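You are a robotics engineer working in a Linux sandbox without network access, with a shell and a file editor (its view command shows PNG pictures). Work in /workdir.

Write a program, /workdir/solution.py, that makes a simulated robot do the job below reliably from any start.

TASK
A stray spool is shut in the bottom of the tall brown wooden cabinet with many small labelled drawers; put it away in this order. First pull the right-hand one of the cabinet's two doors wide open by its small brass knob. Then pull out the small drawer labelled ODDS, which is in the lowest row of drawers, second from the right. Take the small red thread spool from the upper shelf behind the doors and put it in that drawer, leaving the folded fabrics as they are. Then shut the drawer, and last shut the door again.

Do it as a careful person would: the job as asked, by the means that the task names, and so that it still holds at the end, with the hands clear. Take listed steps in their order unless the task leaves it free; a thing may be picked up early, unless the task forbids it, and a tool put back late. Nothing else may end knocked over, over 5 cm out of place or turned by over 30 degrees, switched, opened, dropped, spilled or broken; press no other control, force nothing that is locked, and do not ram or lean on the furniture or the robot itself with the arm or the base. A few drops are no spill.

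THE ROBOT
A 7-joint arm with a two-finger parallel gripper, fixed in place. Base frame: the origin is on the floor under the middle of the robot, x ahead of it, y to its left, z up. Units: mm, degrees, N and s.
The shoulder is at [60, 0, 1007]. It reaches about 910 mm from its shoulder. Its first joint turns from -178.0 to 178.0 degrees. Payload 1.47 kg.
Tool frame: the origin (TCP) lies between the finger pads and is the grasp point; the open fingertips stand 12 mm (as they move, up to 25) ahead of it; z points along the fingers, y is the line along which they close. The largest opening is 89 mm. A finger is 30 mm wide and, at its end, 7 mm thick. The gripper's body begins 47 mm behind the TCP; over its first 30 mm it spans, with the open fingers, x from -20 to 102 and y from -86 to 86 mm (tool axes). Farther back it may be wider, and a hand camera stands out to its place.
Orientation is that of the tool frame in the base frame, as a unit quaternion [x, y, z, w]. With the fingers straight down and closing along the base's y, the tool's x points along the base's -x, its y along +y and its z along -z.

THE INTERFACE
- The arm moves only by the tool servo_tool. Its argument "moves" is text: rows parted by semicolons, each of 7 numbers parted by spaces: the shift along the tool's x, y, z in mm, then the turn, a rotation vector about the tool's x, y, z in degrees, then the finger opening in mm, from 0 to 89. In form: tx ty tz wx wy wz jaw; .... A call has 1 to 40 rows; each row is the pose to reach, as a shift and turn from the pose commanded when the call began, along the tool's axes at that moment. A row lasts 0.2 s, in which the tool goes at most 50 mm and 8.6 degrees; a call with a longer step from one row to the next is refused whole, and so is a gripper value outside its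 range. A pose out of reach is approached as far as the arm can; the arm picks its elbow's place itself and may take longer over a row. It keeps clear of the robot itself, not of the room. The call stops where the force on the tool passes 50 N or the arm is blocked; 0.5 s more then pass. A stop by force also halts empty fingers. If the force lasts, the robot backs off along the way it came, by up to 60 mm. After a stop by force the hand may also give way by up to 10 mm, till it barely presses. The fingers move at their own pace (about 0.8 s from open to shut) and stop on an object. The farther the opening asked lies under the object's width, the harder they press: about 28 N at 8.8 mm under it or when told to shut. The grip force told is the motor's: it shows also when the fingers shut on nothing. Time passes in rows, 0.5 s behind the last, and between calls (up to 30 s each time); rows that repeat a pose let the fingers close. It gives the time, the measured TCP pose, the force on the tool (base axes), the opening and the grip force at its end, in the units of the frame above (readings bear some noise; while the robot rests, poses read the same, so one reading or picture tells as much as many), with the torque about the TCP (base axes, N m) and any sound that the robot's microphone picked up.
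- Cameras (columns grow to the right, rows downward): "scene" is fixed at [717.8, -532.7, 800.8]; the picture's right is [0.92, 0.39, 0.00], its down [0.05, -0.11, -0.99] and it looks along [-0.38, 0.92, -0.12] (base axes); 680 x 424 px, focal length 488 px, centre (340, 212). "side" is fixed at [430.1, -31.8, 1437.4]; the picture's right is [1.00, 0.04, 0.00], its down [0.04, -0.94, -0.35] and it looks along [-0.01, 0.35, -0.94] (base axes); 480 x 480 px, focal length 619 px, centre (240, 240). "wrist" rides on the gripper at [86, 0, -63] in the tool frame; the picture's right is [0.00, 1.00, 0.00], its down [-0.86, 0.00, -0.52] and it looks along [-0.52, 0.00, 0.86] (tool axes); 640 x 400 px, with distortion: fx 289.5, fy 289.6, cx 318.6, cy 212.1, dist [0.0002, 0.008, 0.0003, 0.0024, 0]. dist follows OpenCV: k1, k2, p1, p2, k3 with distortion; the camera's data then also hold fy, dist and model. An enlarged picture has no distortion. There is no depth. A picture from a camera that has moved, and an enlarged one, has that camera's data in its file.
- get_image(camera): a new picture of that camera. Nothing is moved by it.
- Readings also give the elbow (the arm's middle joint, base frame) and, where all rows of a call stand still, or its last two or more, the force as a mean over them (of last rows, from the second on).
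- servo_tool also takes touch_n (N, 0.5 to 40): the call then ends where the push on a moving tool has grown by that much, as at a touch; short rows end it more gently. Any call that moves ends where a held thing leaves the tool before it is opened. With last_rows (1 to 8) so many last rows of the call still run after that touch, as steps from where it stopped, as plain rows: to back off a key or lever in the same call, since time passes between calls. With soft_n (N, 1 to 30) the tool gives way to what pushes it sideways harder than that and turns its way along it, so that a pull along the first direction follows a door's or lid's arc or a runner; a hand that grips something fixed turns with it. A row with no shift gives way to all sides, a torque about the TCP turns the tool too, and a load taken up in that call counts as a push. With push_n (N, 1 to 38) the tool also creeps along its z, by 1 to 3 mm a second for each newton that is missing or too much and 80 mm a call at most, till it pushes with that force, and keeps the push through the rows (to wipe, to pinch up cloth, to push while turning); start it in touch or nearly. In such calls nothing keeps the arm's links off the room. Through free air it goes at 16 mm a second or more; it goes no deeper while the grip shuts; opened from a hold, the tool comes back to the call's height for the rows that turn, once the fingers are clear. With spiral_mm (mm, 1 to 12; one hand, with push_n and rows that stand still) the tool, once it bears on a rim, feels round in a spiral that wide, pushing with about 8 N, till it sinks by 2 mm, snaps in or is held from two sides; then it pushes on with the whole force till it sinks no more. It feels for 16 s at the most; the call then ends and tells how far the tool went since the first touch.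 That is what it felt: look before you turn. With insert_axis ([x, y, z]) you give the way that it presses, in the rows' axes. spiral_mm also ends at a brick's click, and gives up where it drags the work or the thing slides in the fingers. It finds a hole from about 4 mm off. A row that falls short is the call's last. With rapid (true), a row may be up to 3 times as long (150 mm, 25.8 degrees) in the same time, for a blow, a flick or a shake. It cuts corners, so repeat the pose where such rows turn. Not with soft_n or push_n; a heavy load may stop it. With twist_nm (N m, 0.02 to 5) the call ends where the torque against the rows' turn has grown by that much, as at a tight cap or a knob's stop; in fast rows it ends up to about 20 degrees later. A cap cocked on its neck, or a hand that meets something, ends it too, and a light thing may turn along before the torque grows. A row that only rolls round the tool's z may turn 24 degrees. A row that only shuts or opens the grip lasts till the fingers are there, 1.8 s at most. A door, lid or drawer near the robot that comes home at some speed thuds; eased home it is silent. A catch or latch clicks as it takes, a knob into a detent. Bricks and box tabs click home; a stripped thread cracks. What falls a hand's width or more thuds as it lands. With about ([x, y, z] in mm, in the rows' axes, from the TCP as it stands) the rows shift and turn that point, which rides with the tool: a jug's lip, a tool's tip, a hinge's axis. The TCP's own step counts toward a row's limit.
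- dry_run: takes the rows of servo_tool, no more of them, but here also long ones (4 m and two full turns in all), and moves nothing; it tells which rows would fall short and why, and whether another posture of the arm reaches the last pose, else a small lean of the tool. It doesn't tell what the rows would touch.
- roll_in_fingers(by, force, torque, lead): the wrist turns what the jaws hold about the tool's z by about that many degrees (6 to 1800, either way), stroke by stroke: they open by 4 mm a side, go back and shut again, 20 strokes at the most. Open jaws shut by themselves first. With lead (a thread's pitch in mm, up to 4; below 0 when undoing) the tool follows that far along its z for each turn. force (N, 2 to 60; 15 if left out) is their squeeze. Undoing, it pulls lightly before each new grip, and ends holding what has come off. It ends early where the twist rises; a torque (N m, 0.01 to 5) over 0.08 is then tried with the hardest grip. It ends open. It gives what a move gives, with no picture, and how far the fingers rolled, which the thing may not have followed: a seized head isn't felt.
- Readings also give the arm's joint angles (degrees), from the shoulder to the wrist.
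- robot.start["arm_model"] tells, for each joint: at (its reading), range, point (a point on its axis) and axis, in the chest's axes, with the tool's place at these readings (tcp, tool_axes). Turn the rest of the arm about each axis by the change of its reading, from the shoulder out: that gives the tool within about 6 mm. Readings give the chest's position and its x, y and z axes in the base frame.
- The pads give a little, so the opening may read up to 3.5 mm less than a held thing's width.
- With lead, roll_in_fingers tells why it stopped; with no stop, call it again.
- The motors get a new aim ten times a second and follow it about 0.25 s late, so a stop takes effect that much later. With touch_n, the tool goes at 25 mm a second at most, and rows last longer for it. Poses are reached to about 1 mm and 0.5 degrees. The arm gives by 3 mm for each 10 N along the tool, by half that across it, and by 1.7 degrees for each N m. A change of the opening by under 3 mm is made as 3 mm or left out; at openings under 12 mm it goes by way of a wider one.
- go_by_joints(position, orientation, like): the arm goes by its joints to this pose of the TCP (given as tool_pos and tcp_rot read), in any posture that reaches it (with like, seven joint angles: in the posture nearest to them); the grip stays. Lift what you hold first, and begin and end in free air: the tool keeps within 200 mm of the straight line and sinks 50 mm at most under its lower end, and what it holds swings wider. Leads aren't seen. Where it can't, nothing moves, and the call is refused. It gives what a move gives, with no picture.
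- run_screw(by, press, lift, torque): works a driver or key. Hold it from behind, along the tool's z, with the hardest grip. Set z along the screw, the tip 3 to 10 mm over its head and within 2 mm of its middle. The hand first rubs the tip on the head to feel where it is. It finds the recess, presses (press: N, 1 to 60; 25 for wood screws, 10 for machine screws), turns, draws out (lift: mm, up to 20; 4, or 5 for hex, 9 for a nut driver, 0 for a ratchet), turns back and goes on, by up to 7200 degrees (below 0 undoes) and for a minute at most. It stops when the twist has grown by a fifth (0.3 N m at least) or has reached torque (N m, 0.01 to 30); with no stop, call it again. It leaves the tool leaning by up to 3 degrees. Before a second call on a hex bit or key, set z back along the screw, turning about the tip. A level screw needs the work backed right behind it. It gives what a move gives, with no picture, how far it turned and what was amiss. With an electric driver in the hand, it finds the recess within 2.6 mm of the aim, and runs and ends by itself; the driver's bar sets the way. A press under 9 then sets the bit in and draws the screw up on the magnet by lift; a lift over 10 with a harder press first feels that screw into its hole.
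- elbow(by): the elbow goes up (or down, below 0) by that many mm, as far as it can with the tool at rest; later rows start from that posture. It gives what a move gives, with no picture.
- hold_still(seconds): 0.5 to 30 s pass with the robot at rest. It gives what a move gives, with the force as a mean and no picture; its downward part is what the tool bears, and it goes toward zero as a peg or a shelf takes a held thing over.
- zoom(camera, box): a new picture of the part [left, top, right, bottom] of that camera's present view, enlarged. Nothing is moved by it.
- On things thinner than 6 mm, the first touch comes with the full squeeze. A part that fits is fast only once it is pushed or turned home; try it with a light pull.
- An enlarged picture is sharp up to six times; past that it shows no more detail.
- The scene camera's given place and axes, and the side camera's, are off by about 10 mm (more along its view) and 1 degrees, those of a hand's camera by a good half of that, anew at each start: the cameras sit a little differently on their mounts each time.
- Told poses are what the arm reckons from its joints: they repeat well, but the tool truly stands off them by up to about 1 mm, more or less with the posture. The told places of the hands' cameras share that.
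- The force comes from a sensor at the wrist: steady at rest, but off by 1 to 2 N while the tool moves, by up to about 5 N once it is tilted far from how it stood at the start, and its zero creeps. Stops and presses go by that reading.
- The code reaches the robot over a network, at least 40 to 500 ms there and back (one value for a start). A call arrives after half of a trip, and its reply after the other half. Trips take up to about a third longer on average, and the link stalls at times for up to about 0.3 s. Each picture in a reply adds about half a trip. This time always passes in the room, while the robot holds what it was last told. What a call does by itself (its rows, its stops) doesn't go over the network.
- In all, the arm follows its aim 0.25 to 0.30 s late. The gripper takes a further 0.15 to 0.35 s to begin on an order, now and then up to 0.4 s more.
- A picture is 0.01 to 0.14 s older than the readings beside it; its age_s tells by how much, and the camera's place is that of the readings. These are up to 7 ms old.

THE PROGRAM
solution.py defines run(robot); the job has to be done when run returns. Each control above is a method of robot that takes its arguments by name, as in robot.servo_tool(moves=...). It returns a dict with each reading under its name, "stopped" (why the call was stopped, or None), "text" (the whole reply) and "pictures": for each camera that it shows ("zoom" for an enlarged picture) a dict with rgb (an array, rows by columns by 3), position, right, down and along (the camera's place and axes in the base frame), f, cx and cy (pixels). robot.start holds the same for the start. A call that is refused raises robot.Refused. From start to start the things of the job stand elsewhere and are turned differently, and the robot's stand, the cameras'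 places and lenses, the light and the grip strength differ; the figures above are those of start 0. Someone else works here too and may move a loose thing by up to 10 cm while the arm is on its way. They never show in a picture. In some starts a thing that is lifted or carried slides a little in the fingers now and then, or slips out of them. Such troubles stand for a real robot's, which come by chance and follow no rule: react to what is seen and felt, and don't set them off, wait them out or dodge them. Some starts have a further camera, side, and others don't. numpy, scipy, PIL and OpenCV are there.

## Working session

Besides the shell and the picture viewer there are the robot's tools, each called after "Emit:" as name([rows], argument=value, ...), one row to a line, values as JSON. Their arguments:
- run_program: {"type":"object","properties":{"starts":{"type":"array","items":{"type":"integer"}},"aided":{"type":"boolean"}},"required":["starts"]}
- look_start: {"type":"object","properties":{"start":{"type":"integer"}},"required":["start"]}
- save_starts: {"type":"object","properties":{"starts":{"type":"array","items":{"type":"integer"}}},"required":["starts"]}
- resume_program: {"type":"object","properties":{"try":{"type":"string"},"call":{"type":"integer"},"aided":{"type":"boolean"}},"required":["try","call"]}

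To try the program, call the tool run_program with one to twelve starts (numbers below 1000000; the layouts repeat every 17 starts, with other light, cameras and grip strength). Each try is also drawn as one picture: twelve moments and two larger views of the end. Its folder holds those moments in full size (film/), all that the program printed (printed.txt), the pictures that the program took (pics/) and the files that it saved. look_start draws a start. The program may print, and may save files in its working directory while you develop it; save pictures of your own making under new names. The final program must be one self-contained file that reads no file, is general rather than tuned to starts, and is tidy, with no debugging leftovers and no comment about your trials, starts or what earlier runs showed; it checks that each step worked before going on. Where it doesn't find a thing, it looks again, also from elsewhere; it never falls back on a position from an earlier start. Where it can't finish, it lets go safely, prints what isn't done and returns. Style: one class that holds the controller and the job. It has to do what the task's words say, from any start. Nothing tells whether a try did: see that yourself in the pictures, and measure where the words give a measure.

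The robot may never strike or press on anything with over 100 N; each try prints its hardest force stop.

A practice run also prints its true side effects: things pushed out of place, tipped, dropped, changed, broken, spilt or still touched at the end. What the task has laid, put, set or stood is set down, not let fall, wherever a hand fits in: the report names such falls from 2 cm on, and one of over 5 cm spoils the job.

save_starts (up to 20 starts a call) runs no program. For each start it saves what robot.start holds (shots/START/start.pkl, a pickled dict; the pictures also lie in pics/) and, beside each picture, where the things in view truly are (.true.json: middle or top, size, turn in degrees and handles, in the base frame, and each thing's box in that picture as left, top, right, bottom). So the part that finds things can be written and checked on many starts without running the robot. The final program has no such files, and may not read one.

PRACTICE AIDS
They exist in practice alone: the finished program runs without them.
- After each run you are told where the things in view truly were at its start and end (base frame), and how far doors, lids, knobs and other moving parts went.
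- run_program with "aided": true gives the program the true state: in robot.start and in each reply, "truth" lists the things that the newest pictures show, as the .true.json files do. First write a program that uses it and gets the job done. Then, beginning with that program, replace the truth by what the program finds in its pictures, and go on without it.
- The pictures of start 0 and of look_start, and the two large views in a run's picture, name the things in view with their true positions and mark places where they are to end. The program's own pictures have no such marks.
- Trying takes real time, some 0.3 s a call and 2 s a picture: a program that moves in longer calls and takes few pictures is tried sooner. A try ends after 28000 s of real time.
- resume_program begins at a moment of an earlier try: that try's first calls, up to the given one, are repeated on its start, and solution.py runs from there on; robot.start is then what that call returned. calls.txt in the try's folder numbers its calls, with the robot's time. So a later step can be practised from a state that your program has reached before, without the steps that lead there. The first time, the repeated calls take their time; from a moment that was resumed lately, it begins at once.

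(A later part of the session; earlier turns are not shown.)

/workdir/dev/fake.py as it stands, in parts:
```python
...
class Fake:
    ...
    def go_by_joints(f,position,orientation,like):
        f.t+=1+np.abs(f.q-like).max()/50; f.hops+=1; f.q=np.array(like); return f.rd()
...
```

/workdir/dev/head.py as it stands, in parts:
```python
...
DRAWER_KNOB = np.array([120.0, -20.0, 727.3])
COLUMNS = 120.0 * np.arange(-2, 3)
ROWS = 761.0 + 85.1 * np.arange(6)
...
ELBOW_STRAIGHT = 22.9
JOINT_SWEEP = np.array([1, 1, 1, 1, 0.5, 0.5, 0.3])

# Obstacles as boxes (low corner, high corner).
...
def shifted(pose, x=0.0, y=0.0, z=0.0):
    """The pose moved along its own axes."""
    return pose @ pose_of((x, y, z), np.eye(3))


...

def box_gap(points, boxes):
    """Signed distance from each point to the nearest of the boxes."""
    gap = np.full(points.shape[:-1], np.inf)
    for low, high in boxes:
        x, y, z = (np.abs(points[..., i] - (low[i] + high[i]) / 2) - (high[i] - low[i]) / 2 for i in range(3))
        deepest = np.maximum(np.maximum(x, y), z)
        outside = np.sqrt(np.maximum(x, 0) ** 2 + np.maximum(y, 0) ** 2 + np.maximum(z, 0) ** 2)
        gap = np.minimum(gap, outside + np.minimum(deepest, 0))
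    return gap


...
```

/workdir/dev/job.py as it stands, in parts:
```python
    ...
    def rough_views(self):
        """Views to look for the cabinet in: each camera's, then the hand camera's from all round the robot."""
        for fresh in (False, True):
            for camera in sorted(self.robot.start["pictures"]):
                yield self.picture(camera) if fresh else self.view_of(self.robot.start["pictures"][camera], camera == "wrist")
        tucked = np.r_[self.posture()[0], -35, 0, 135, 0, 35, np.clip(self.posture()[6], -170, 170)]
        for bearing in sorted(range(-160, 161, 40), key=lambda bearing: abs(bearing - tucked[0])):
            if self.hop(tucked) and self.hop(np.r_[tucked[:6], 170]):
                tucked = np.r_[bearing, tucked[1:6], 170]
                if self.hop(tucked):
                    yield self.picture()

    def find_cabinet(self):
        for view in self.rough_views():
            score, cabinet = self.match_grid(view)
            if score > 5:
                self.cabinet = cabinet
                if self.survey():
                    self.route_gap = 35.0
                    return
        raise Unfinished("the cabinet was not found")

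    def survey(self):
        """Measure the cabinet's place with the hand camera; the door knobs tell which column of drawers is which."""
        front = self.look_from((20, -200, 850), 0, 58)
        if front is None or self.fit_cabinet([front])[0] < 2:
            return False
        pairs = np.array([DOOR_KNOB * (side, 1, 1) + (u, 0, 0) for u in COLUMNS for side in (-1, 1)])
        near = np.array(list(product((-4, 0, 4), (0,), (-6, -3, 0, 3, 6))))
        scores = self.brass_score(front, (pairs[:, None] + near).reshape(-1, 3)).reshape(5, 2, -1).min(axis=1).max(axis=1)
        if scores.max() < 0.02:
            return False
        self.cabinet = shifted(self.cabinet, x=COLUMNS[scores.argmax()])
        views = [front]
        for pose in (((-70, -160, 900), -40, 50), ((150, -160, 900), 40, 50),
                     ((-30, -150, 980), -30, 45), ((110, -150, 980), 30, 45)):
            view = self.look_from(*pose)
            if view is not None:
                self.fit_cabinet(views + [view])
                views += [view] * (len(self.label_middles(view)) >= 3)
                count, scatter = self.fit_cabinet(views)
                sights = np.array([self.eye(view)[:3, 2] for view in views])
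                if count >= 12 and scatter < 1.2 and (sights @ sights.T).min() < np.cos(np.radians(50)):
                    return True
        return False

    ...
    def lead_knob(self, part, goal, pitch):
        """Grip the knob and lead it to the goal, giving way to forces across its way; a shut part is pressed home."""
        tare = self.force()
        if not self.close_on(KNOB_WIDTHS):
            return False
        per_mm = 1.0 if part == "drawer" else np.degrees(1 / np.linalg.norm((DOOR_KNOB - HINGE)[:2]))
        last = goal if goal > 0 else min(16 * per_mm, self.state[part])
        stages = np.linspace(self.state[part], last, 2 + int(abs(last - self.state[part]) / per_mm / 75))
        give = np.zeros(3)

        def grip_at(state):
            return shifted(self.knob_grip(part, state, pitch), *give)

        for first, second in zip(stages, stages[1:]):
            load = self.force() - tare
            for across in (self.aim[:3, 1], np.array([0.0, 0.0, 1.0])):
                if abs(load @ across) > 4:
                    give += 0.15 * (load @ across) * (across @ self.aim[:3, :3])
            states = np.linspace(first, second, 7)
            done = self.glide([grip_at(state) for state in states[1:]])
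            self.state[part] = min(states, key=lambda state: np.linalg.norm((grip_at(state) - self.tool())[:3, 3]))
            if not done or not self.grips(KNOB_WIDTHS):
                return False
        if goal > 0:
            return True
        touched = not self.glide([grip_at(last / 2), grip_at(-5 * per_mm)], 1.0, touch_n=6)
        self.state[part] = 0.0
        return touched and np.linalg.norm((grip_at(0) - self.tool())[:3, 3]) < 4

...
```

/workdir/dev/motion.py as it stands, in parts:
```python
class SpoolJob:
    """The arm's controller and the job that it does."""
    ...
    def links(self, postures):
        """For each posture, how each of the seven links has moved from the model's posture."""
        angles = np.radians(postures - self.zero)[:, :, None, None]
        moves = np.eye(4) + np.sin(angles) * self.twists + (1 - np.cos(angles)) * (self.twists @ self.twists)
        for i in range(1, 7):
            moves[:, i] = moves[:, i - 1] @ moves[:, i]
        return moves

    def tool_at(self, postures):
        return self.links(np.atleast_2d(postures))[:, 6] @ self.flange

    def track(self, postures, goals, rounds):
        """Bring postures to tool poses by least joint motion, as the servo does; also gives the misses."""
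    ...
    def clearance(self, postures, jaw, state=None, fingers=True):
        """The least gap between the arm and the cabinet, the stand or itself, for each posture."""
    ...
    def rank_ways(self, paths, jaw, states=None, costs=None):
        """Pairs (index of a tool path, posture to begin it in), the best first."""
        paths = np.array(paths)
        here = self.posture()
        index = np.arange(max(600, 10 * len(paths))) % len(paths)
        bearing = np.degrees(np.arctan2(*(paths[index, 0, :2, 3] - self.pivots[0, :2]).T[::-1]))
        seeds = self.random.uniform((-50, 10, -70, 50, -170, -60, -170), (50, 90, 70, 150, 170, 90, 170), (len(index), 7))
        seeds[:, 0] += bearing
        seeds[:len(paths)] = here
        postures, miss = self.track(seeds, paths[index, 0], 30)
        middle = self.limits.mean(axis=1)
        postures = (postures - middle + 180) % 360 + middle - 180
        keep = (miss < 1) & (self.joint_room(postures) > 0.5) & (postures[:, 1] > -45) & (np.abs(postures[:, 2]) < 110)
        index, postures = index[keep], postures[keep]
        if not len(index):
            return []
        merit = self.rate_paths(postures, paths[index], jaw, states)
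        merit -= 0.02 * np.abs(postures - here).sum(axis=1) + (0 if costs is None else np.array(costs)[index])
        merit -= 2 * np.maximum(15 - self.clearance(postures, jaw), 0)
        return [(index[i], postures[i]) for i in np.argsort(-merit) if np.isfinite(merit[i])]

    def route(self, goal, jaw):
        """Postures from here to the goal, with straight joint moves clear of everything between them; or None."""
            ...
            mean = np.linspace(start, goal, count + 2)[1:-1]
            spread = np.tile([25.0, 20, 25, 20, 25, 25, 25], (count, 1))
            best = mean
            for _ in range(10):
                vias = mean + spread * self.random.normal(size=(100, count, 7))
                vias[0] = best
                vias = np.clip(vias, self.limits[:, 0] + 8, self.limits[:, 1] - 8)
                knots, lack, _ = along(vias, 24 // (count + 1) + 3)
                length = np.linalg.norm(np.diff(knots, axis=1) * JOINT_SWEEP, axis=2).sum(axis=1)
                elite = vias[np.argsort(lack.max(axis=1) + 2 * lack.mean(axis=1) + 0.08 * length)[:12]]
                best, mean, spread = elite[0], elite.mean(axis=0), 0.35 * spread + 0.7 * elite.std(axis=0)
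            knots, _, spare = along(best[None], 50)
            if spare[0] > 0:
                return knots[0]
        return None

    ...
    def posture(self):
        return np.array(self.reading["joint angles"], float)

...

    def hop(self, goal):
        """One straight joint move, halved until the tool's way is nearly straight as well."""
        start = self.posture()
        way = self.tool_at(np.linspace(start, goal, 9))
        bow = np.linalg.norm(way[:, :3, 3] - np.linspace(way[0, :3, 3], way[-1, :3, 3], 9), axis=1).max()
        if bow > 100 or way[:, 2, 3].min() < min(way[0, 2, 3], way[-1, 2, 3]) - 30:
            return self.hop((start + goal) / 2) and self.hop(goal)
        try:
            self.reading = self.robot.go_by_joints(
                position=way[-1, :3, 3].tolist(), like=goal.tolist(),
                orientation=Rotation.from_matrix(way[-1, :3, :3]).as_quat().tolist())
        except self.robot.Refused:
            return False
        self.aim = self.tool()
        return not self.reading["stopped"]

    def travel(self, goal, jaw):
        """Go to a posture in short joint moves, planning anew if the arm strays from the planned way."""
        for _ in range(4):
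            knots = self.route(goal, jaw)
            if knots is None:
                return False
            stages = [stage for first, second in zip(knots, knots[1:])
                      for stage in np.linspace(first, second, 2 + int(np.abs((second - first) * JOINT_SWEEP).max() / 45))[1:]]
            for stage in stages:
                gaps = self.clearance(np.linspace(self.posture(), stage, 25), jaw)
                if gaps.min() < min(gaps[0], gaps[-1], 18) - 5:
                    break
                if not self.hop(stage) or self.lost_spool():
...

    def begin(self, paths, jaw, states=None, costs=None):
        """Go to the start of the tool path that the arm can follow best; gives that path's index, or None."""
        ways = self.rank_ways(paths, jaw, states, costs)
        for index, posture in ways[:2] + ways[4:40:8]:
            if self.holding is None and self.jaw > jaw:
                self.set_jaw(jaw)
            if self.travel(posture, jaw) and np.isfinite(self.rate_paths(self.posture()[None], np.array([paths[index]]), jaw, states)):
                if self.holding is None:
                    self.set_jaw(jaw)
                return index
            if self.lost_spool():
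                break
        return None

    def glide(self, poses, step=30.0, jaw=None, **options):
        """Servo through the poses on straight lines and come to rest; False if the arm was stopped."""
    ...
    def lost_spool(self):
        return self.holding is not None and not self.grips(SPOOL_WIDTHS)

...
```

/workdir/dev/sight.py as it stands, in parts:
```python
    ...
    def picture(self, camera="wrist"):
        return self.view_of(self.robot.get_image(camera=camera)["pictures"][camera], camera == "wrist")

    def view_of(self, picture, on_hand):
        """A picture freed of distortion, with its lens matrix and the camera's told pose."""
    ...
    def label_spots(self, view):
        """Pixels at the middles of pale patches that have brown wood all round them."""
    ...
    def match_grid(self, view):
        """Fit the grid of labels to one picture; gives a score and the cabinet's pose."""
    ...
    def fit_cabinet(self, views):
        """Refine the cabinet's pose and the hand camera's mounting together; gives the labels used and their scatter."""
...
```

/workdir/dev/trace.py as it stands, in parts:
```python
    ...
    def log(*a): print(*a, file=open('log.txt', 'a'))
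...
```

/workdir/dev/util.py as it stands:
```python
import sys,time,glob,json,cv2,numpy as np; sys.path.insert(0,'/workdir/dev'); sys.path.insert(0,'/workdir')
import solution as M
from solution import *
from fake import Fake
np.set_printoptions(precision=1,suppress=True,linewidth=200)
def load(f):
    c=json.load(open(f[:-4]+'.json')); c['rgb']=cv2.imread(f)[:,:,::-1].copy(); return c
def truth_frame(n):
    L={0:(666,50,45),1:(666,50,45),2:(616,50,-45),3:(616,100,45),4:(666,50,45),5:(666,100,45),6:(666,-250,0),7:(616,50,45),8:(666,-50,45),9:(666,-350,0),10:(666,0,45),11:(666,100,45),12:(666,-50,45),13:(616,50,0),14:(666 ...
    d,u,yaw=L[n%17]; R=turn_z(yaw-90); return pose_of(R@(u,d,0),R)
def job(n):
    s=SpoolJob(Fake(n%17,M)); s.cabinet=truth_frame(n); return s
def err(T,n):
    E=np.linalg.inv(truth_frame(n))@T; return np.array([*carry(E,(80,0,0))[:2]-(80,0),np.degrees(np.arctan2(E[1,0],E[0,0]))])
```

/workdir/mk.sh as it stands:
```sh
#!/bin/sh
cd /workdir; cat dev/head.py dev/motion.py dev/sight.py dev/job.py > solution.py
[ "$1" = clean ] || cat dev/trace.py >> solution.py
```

```bash
cd /workdir; cat > dev/e5.py <<'E'

def run(robot):
    s=SpoolJob(robot); out=open('log.txt','w'); np.set_printoptions(precision=0,suppress=True,linewidth=200)
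    def go(q,tag=''):
        q=np.array(q,float); T=s.tool_at(q)[0]; a=s.posture(); t0=s.reading['time_s']
        try: s.reading=robot.go_by_joints(position=T[:3,3].tolist(),orientation=Rotation.from_matrix(T[:3,:3]).as_quat().tolist(),like=q.tolist())
        except robot.Refused as e: print(tag,'REFUSED',a,q,e,file=out); return
        print(tag,'from',a,'like',q,'got',s.posture(),'off %.1f'%np.abs(s.posture()-q).max(),'dt %.1f'%(s.reading['time_s']-t0),s.reading['stopped'] or '',file=out,flush=True)
    def back(q):
        for k in (3,2,1): go(s.posture()+(np.array(q)-s.posture())/k,'  back')
    a=np.array([-18,30,16,103,-139,-55,-115.]); b=np.array([-30,44,20,109,-87,-69,-58.])
    D=np.array([-30,0,0,0,0,0,0])
    back([-30,0,0,130,-60,20,-130]); back(a+D)
    print(s.reading['text'],file=out)
    go(b+D,'TEST'); back(a+D)
    go((a+b)/2+D,'HALF'); go(b+D,'HALF2'); back(a+D)
    for k,dq in ((4,-12),(4,12),(5,10),(6,-20),(1,-10)):
        c=b+D; c[k]+=dq; go(c,'VAR%d%+d'%(k+1,dq)); back(a+D)
E
cat dev/head.py dev/motion.py dev/e5.py > solution.py
```

```text
(no output)
```

Emit:
run_program(starts=[5], aided=true)

```text
start 5: the program ran to its end; ended at 67 s after 35 calls; force stops 0; side effects: none; picture: runs/013_start5/film.png
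truly, at the start (base frame, mm): button cabinet right door middle [653.0, 300.0, 381.0], turned to 0.0 degrees (shut 0.0, open 100.0); odds drawer middle [682.0, 371.0, 728.0], slid to 0.0 (shut 0.0, open 144.0)
truly, at the end (base frame, mm): button cabinet right door middle [653.0, 300.0, 381.0], turned to 0.0 degrees (shut 0.0, open 100.0); odds drawer middle [682.0, 371.0, 728.0], slid to 0.0 (shut 0.0, open 144.0)
truly, parts that move: button cabinet right door turns from 0 (shut) to 100 (open) degrees: 0 at the start, 0 to 0 on the way, 0 at the end; odds drawer slides from 0 (shut) to 144 (open) mm: 0 at the start, 0 to 0 on the way, 0 at the end; cream large button drawer slides from 0 (shut) to 144 (open) mm: 0 at the start, 0 to 0 on the way, 0 at the end; snaps drawer slides from 0 (shut) to 144 (open) mm: 0 at the start, 0 to 0 on the way, 0 at the end; tabs drawer slides from 0 (shut) to 144 (open) mm: 0 at the start, 0 to 0 on the way, 0 at the end; mends drawer slides from 0 (shut) to 144 (open) mm: 0 at the start, 0 to 0 on the way, 0 at the end
```

```bash
cd /workdir; ./mk.sh; cat runs/013*/log.txt | sed 's/\.  */ /g; s/  */ /g' | cut -c1-200 | awk '!/back/ || /off [1-9][0-9]/ || /REF/'
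```

```text
 back from [-44 -11 19 134 -30 34 -38.] like [ -30 0 0 130 -60 20 -130.] got [ -40 -0 10 130 -60 20 -130.] off 10.5 dt 2.7 
time_s: 12.5
tool_pos: [515.4, -91.5, 898.8]
tcp_rot: [-0.431, 0.834, 0.158, 0.308]
ft_force: [0.4, -0.2, 0.3]
wrist_torque: [0.03, 0.07, 0.04]
gripper_width: 88.8
grasp_force: 0.0
joint angles: [-46.8, 29.4, 14.4, 103.8, -137.6, -54.9, -116.2]
elbow: [197.7, -128.0, 1236.9]
chest position: [0.0, 0.2, 1007.0]
chest axes: [[1.0, 0.0, 0.0], [0.0, 1.0, 0.0], [0.0, 0.0, 1.0]]
TEST from [ -47 29 14 104 -138 -55 -116.] like [-60 44 20 109 -87 -69 -58.] got [-111 89 87 135 -4 8 -173.] off 114.6 dt 3.5 
HALF from [ -48 30 15 103 -139 -55 -115.] like [ -54 37 18 106 -113 -62 -86.] got [ -52 37 16 106 -112 -63 -87.] off 2.3 dt 1.5 
HALF2 from [ -52 37 16 106 -112 -63 -87.] like [-60 44 20 109 -87 -69 -58.] got [-111 89 87 135 -8 8 -170.] off 111.7 dt 3.4 
VAR5-12 from [ -47 30 15 103 -138 -55 -116.] like [-60 44 20 109 -99 -69 -58.] got [-58 43 18 109 -98 -70 -58.] off 1.8 dt 2.1 
VAR5+12 from [ -48 30 16 103 -139 -55 -115.] like [-60 44 20 109 -75 -69 -58.] got [-108 93 89 133 -4 -3 -170.] off 111.9 dt 3.5 
VAR6+10 from [ -48 30 15 103 -138 -55 -116.] like [-60 44 20 109 -87 -59 -58.] got [-59 44 19 109 -87 -59 -58.] off 1.0 dt 2.0 
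VAR7-20 from [ -46 30 14 103 -138 -55 -116.] like [-60 44 20 109 -87 -69 -78.] got [-111 96 85 134 -30 10 -172.] off 94.3 dt 3.1 
VAR2-10 from [ -48 30 16 103 -139 -55 -116.] like [-60 34 20 109 -87 -69 -58.] got [-59 34 18 109 -87 -69 -58.] off 1.5 dt 2.0 
```

```bash
cd /workdir; cat > t.py <<'E'
exec(open('dev/util.py').read())
np.set_printoptions(precision=2,suppress=True,linewidth=200)
s=job(5)
def J(q):
    L=s.links(np.array([q],float))[0]; T=L[6]@s.flange
    ax=np.einsum('jab,jb->ja',L[:,:3,:3],s.axes); pv=np.einsum('jab,jb->ja',L[:,:3,:3],s.pivots)+L[:,:3,3]
    return np.c_[np.cross(ax,T[:3,3]-pv)/300,ax].T,T
for ok,q in ((0,[-60,44,20,109,-87,-69,-58]),(0,[-60,44,20,109,-75,-69,-58]),(0,[-60,44,20,109,-87,-69,-78]),(1,[-60,44,20,109,-99,-69,-58]),(1,[-60,44,20,109,-87,-59,-58]),(1,[-60,34,20,109,-87,-69,-58]),(1,[-54,37,18,106,-113,-62,-86])):
    j,T=J(q); u,sv,vt=np.linalg.svd(j); print(ok,T[:3,3].round(),T[:3,2],sv[-2:],vt[-1]*np.sign(vt[-1][0]))
q=np.array([-60,44,20,109,-87,-69,-58.]); T0=J(q)[1]
for sg in (1,-1):
    p=q.copy(); n0=None
    for k in range(100):
        n=np.linalg.svd(J(p)[0])[2][-1]; n*=np.sign(n@n0) if n0 is not None else sg*np.sign(n[0]); n0=n
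        p=s.track((p+4*n)[None],T0[None],3)[0][0]
        if k%10==9: print(sg,p.round())
E
OMP_NUM_THREADS=1 python t.py
```

```text
0 [ 597. -156.  981.] [ 0.84  0.53 -0.06] [0.6  0.31] [ 0.56 -0.14 -0.66 -0.01  0.29 -0.38  0.03]
0 [ 619. -200. 1004.] [0.93 0.38 0.02] [0.58 0.32] [ 0.56 -0.13 -0.67 -0.04  0.25 -0.37  0.14]
0 [ 597. -156.  981.] [ 0.84  0.53 -0.06] [0.6  0.31] [ 0.56 -0.14 -0.66 -0.01  0.29 -0.38  0.03]
1 [ 566. -121.  955.] [ 0.73  0.66 -0.15] [0.62 0.32] [ 0.55 -0.14 -0.65  0.02  0.33 -0.37 -0.08]
1 [ 613. -170.  941.] [ 0.87  0.45 -0.21] [0.58 0.27] [ 0.56 -0.14 -0.66 -0.01  0.29 -0.38  0.03]
1 [ 596. -155. 1051.] [ 0.85  0.52 -0.07] [0.6  0.31] [ 0.58 -0.12 -0.7  -0.01  0.25 -0.32  0.02]
1 [558. -85. 940.] [ 0.59  0.69 -0.42] [0.62 0.3 ] [ 0.54 -0.12 -0.68  0.05  0.35 -0.29 -0.19]
1 [-37.  42.  -7. 108. -76. -83. -55.]
1 [-16.  48. -33. 107. -64. -97. -49.]
1 [  -0.   62.  -56.  104.  -46. -111.  -36.]
1 [   7.   78.  -75.  101.  -24. -120.  -17.]
1 [   8.   93.  -91.  100.    0. -123.    5.]
1 [   6.  109. -108.  101.   24. -120.   26.]
1 [  -2.  125. -127.  104.   46. -111.   45.]
1 [ -19.  136. -151.  106.   63.  -98.   57.]
1 [ -41.  141. -178.  108.   74.  -85.   63.]
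1 [ -64.  138. -206.  109.   85.  -72.   67.]
-1 [ -80.   54.   45.  109. -101.  -53.  -56.]
-1 [ -91.   68.   63.  105. -123.  -38.  -44.]
-1 [ -95.   80.   75.  101. -151.  -30.  -22.]
-1 [ -96.   88.   86.  100. -179.  -29.    3.]
-1 [ -96.   96.   97.  101. -207.  -30.   28.]
-1 [ -94.  107.  109.  105. -234.  -37.   51.]
-1 [ -86.  123.  125.  108. -257.  -51.   65.]
-1 [ -68.  136.  149.  109. -273.  -69.   67.]
-1 [ -45.  141.  176.  108. -284.  -83.   64.]
-1 [ -23.  138.  203.  107. -295.  -96.   58.]
```

```bash
cd /workdir; cat > dev/e5.py <<'E'

def run(robot):
    import json
    s=SpoolJob(robot); out=open('log.txt','w')
    def go(q,tag=''):
        q=np.array(q,float); T=s.tool_at(q)[0]; a=s.posture(); t0=s.reading['time_s']
        try: s.reading=robot.go_by_joints(position=T[:3,3].tolist(),orientation=Rotation.from_matrix(T[:3,:3]).as_quat().tolist(),like=q.tolist())
        except robot.Refused as e: print(json.dumps([tag,a.tolist(),q.tolist(),None,str(e)]),file=out,flush=True); return 999
        print(json.dumps([tag,a.tolist(),q.tolist(),s.posture().tolist(),s.reading['stopped']]),file=out,flush=True)
        return np.abs(s.posture()-q).max()
    def back(q):
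        for k in (3,2,1): go(s.posture()+(np.array(q)-s.posture())/k,'back')
    b=np.array([-60,44,20,109,-87,-69,-58.])
    back([-30,0,0,130,-60,20,-130]); back([-48,30,16,103,-139,-55,-115.])
    for i,q6 in enumerate(range(-89,-38,10)):
        for q5 in list(range(-137,-26,10))[::1-2*(i%2)]:
            c=b.copy(); c[4]=q5; c[5]=q6
            if go(c,'grid')>20:
                c[5]=-45; back(c)
E
cat dev/head.py dev/motion.py dev/e5.py > solution.py
```

```text
(no output)
```

Emit:
run_program(starts=[5], aided=true)

```text
start 5: the program ran to its end; ended at 95 s after 78 calls; force stops 0; side effects: none; picture: runs/014_start5/film.png
truly, at the start (base frame, mm): button cabinet right door middle [653.0, 300.0, 381.0], turned to 0.0 degrees (shut 0.0, open 100.0); odds drawer middle [682.0, 371.0, 728.0], slid to 0.0 (shut 0.0, open 144.0)
truly, at the end (base frame, mm): button cabinet right door middle [653.0, 300.0, 381.0], turned to 0.0 degrees (shut 0.0, open 100.0); odds drawer middle [682.0, 371.0, 728.0], slid to 0.0 (shut 0.0, open 144.0)
truly, parts that move: button cabinet right door turns from 0 (shut) to 100 (open) degrees: 0 at the start, 0 to 0 on the way, 0 at the end; odds drawer slides from 0 (shut) to 144 (open) mm: 0 at the start, 0 to 0 on the way, 0 at the end; cream large button drawer slides from 0 (shut) to 144 (open) mm: 0 at the start, 0 to 0 on the way, 0 at the end; snaps drawer slides from 0 (shut) to 144 (open) mm: 0 at the start, 0 to 0 on the way, 0 at the end
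```

```bash
cd /workdir; ./mk.sh; python - <<'E'
import json,glob,numpy as np
R=[json.loads(l) for l in open(glob.glob('runs/014*/log.txt')[0])]
G={}
for t,a,q,g,st in R:
    off=999 if g is None else np.abs(np.array(g)-q).max()
    if t=='grid': G[q[5],q[4]]=off
    if off>12 or st: print(t,np.round(a).astype(int),np.round(q).astype(int),g and np.round(g).astype(int),(st or '')[:150])
for q6 in range(-89,-38,10): print(q6,' '.join('%5.1f'%G[q6,q5] for q5 in range(-137,-26,10)))
E
```

```text
-89   1.4   0.3   0.5   0.5   2.3   2.7   4.6   4.5   1.9   3.6   2.3   1.6
-79   0.5   3.1   1.4   0.9   0.9   1.7   0.5   2.5   1.6   1.8   3.5   1.6
-69   1.4   0.7   2.8   1.2   1.0   1.1   1.4   1.6   0.3   1.7   1.1   0.7
-59   2.7   1.7   1.4   1.5   1.3   1.4   1.4   1.3   3.0   1.9   3.0   2.3
-49   2.1   0.2   0.3   0.6   1.6   0.4   0.4   0.9   1.0   1.2   1.9   2.6
-39   2.2   2.5   2.7   1.7   1.4   1.6   2.5   1.9   1.7   0.2   1.0   2.1
```

```bash
cd /workdir; python - <<'E'
s=open('dev/e5.py').read()
s=s[:s.index('    for i,q6')]+'''    rng=np.random.default_rng(1); half=np.array([15,15,20,15,35,18,40])
    for k in range(500):
        size=rng.choice([8,12,16,20,25,30,40,55])
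        while True:
            d=rng.uniform(-1,1,7)*half; c=s.posture()+d*size/np.abs(d).max()
            if (np.abs(c-b)<half*1.05).all(): break
            if rng.random()<.002: size*=.8
        if go(c,'walk')>20:
            c=b.copy(); c[5]=-45; back(c); go(b,'back')
            if np.abs(s.posture()-b).max()>10: back(c); go(b,'back')
'''
open('dev/e5.py','w').write(s)
E
cat dev/head.py dev/motion.py dev/e5.py > solution.py
```

```text
(no output)
```

Emit:
run_program(starts=[5], aided=true)

```text
start 5: the program ran to its end; ended at 992 s after 570 calls; force stops 0; side effects: none; picture: runs/015_start5/film.png
truly, at the start (base frame, mm): button cabinet right door middle [653.0, 300.0, 381.0], turned to 0.0 degrees (shut 0.0, open 100.0); odds drawer middle [682.0, 371.0, 728.0], slid to 0.0 (shut 0.0, open 144.0)
truly, at the end (base frame, mm): button cabinet right door middle [653.0, 300.0, 381.0], turned to 0.0 degrees (shut 0.0, open 100.0); odds drawer middle [682.0, 371.0, 728.0], slid to 0.0 (shut 0.0, open 144.0); snaps drawer middle [767.0, 286.0, 898.0], slid to 0.0 (shut 0.0, open 144.0); cream large button drawer middle [767.0, 286.0, 983.0], slid to 0.0 (shut 0.0, open 144.0); tabs drawer middle [767.0, 286.0, 813.0], slid to 0.0 (shut 0.0, open 144.0); teal large button drawer middle [767.0, 286.0, 1068.0], slid to 0.0 (shut 0.0, open 144.0)
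truly, parts that move: button cabinet right door turns from 0 (shut) to 100 (open) degrees: 0 at the start, 0 to 0 on the way, 0 at the end; odds drawer slides from 0 (shut) to 144 (open) mm: 0 at the start, 0 to 0 on the way, 0 at the end; snaps drawer slides from 0 (shut) to 144 (open) mm: 0 at the start, 0 to 0 on the way, 0 at the end; cream large button drawer slides from 0 (shut) to 144 (open) mm: 0 at the start, 0 to 0 on the way, 0 at the end; tabs drawer slides from 0 (shut) to 144 (open) mm: 0 at the start, 0 to 0 on the way, 0 at the end; mends drawer slides from 0 (shut) to 144 (open) mm: 0 at the start, 0 to 0 on the way, 0 at the end; green large button drawer slides from 0 (shut) to 144 (open) mm: 0 at the start, 0 to 0 on the way, 0 at the end; tapes drawer slides from 0 (shut) to 144 (open) mm: 0 at the start, 0 to 0 on the way, 0 at the end
```

```bash
cd /workdir; ./mk.sh; python - <<'E'
import json,glob,numpy as np
R=[json.loads(l) for l in open(glob.glob('runs/015*/log.txt')[0])]
S=[]
for t,a,q,g,st in R:
    off=999 if g is None else np.abs(np.array(g)-q).max(); size=np.abs(np.array(a)-q).max()
    if t=='walk': S.append((size,off))
    if (off>12 or st): print(t,'%.0f'%size,np.round(a).astype(int),np.round(q).astype(int),g and np.round(g).astype(int),(st or '')[:150])
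S=np.array(S)
for lo,hi in ((0,10),(10,14),(14,18),(18,22),(22,27),(27,35),(35,45),(45,70)):
    m=(S[:,0]>lo)&(S[:,0]<=hi); print(lo,hi,m.sum(),(S[m,1]>20).sum(), np.round(np.median(S[m,1]),1))
E
```

```text
walk 20 [-53  32  13 112 -96 -69 -60] [-45  41   9 118 -76 -80 -80] [-109   98   83  140  -28    3 -172] 
walk 20 [-67  35  20 113 -98 -59 -60] [ -61   46   24  110 -105  -73  -40] [-114   82   86  138   11   28 -170] 
walk 55 [-62  37   7 108 -84 -73 -98] [ -50   55   40  114 -100  -78  -43] [-29  16  10 134  96 103 146] 
walk 55 [-50  33  27 122 -88 -60 -44] [-64  59  35  96 -76 -71 -99] [  85  -51 -110  116  100   52   82] 
walk 30 [ -49   36   34   97 -107  -64  -56] [-57  41  17 110 -77 -73 -80] [  78  -31 -110  126   97   52  106] 
walk 30 [ -68   45    0  102 -116  -69  -99] [-45  51  29 121 -86 -76 -69] [-28  16  10 138 105  90 126] 
walk 40 [-45  30  36 121 -61 -61 -46] [ -73   52   40   95 -101  -77  -27] [-51  44  10  95 -84 -94 -28] 
walk 25 [ -56   37   36  100 -117  -80  -38] [-48  51  19 108 -94 -81 -63] [-35  20   3 129  95  92 125] 
walk 55 [-54  34  -2 102 -89 -52 -32] [-63  54  11  99 -55 -70 -88] [-101   48   60  112  117   41   84] 
walk 40 [ -54   45   25  101 -105  -76  -62] [-54  56  34 105 -84 -75 -22] [-94  66  82 125  79  40 165] 
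walk 30 [-56  31  15 111 -99 -59 -47] [-70  47  29 117 -69 -60 -60] [-108   90   84  135   -5  -13 -158] 
walk 25 [ -48   43   18  100 -105  -72  -54] [-47  55   6 107 -80 -83 -41] [-114  103   77  135  -16   12 -150] 
walk 40 [ -69   33   10   94 -123  -60  -71] [-52  39  32 114 -83 -64 -66] [ -93   87   93  137   -6    1 -174] 
walk 30 [-51  40   9 100 -97 -80 -79] [-64  54   9  96 -67 -87 -60] [-52  25  -6 121 120  92 126] 
walk 40 [ -54   38    5  109 -107  -84  -36] [-75  57  16 104 -67 -80 -39] [ 54 -84 -96 122  79  19 140] 
walk 40 [ -46   30   26  103 -112  -55  -67] [-59  41  18 114 -72 -61 -27] [-14  47 -35 110 -56 -87 -10] 
0 10 54 0 1.1
10 14 64 0 1.1
14 18 76 0 1.2
18 22 66 2 1.2
22 27 57 2 1.2
27 35 62 4 1.3
35 45 88 5 1.3
45 70 33 3 1.5
```

```bash
cd /workdir
python - <<'E'
p='dev/motion.py'; s=open(p).read()
old=s[s.index('    def hop(self'):s.index('    def begin(self')]
new='''    def hop(self, goal):
        """One joint move. It has to be short, or the robot may reach the pose in another posture."""
        tool = self.tool_at(goal)[0]
        try:
            self.reading = self.robot.go_by_joints(position=tool[:3, 3].tolist(), like=goal.tolist(),
                                                   orientation=Rotation.from_matrix(tool[:3, :3]).as_quat().tolist())
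        except self.robot.Refused:
            return False
        self.aim = self.tool()
        return not self.reading["stopped"]

    def travel(self, goal, jaw):
        """Go to a posture round the obstacles, planning anew if the arm strays from the planned way."""
        for _ in range(4):
            knots = self.route(goal, jaw)
            if knots is None:
                return False
            for stage in stages_along(knots):
                gaps = self.clearance(np.linspace(self.posture(), stage, 12), jaw)
                if gaps.min() < min(gaps[0], gaps[-1], 18) - 5 or np.abs(stage - self.posture()).max() > 2 * LONGEST_HOP:
                    break
                if not self.hop(stage) or self.lost_spool():
                    return False
            else:
                return True
        return False

'''
s=s.replace(old,new)
s=s.replace("merit -= 0.02 * np.abs(postures - here).sum(axis=1) + (0","merit -= 0.06 * np.linalg.norm(postures - here, axis=1) + (0")
s=s.replace("length = np.linalg.norm(np.diff(knots, axis=1) * JOINT_SWEEP, axis=2).sum(axis=1)","length = np.linalg.norm(np.diff(knots, axis=1) * (1, 1, 1, 1, 0.6, 0.6, 0.6), axis=2).sum(axis=1)")
open(p,'w').write(s)
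p='dev/head.py'; s=open(p).read()
s=s.replace("JOINT_SWEEP = np.array([1, 1, 1, 1, 0.5, 0.5, 0.3])\n","LONGEST_HOP = 15.0\n")
s=s.replace('''def box_gap(''','''def stages_along(postures):
    """The straight joint moves between the postures, cut into hops."""
    return [stage for first, second in zip(postures, postures[1:])
            for stage in np.linspace(first, second, 2 + int(np.abs(second - first).max() / LONGEST_HOP))[1:]]


def box_gap(''')
open(p,'w').write(s)
p='dev/job.py'; s=open(p).read()
old=s[s.index('        tucked = np.r_[self.posture()[0]'):s.index('    def find_cabinet')]
new='''        first = self.posture()[0]
        for bearing in [first] + sorted(range(-160, 161, 40), key=lambda bearing: abs(bearing - first)):
            tucked = np.array([self.posture()[0], -35, 0, 135, 0, 35, 170])
            if all(self.hop(stage) for stage in stages_along([self.posture(), tucked, np.r_[bearing, tucked[1:]]])):
                yield self.picture()

'''
s=s.replace(old,new)
s=s.replace('''        if front is None or self.fit_cabinet([front])[0] < 2:
            return False
''','''        if front is None:
            return False
        score, cabinet = self.match_grid(front)
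        if score > 4:
            columns = np.round((np.linalg.inv(cabinet) @ self.cabinet)[0, 3] / DRAWER_PITCH)
            self.cabinet = shifted(cabinet, x=columns * DRAWER_PITCH)
        if self.fit_cabinet([front])[0] < 2:
            return False
''')
s=s.replace('''        touched = not self.glide([grip_at(last / 2), grip_at(-5 * per_mm)], 1.0, touch_n=6)''','''        touched = not (self.glide([grip_at(4 * per_mm)], 2, touch_n=8) and self.glide([grip_at(-5 * per_mm)], 0.4, touch_n=5))''')
open(p,'w').write(s)
p='dev/head.py'; s=open(p).read()
s=s.replace("COLUMNS = 120.0 * np.arange(-2, 3)","DRAWER_PITCH = 120.0\nCOLUMNS = DRAWER_PITCH * np.arange(-2, 3)"); open(p,'w').write(s)
E
./mk.sh clean; cat > t.py <<'E'
exec(open('dev/util.py').read())
for d in sorted(glob.glob('runs/01[02]_*')):
    n=int(d.split('start')[1]); s=job(n); f=sorted(glob.glob(d+'/pics/*_wrist.png'))[1]
    v=s.view_of(load(f),True); t=time.time(); sc,c=s.match_grid(v); print(n,len(s.label_spots(v)),'%.1f'%sc,c is not None and err(c,n),'%.1fs'%(time.time()-t))
E
OMP_NUM_THREADS=1 python t.py
```

```text
0 13 5.6 [ 1.2 -1.5  0.9] 0.5s
13 14 6.6 [-2.   8.1 -0. ] 0.4s
2 12 7.7 [-2.2  5.8  0.3] 0.4s
5 14 7.5 [1.8 7.  0.3] 0.4s
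6 12 6.3 [-1.  -2.7  0.1] 0.4s
9 13 6.2 [-1.8 -5.9 -0.2] 0.4s
1 13 4.2 [-8.3  0.5 -0.1] 0.3s
11 14 6.9 [1.4 4.3 0.2] 0.3s
3 13 4.0 [8.2 7.  1. ] 0.3s
5 15 7.5 [2.2 7.3 0.5] 0.3s
7 11 5.7 [7.  4.7 0.1] 0.3s
```

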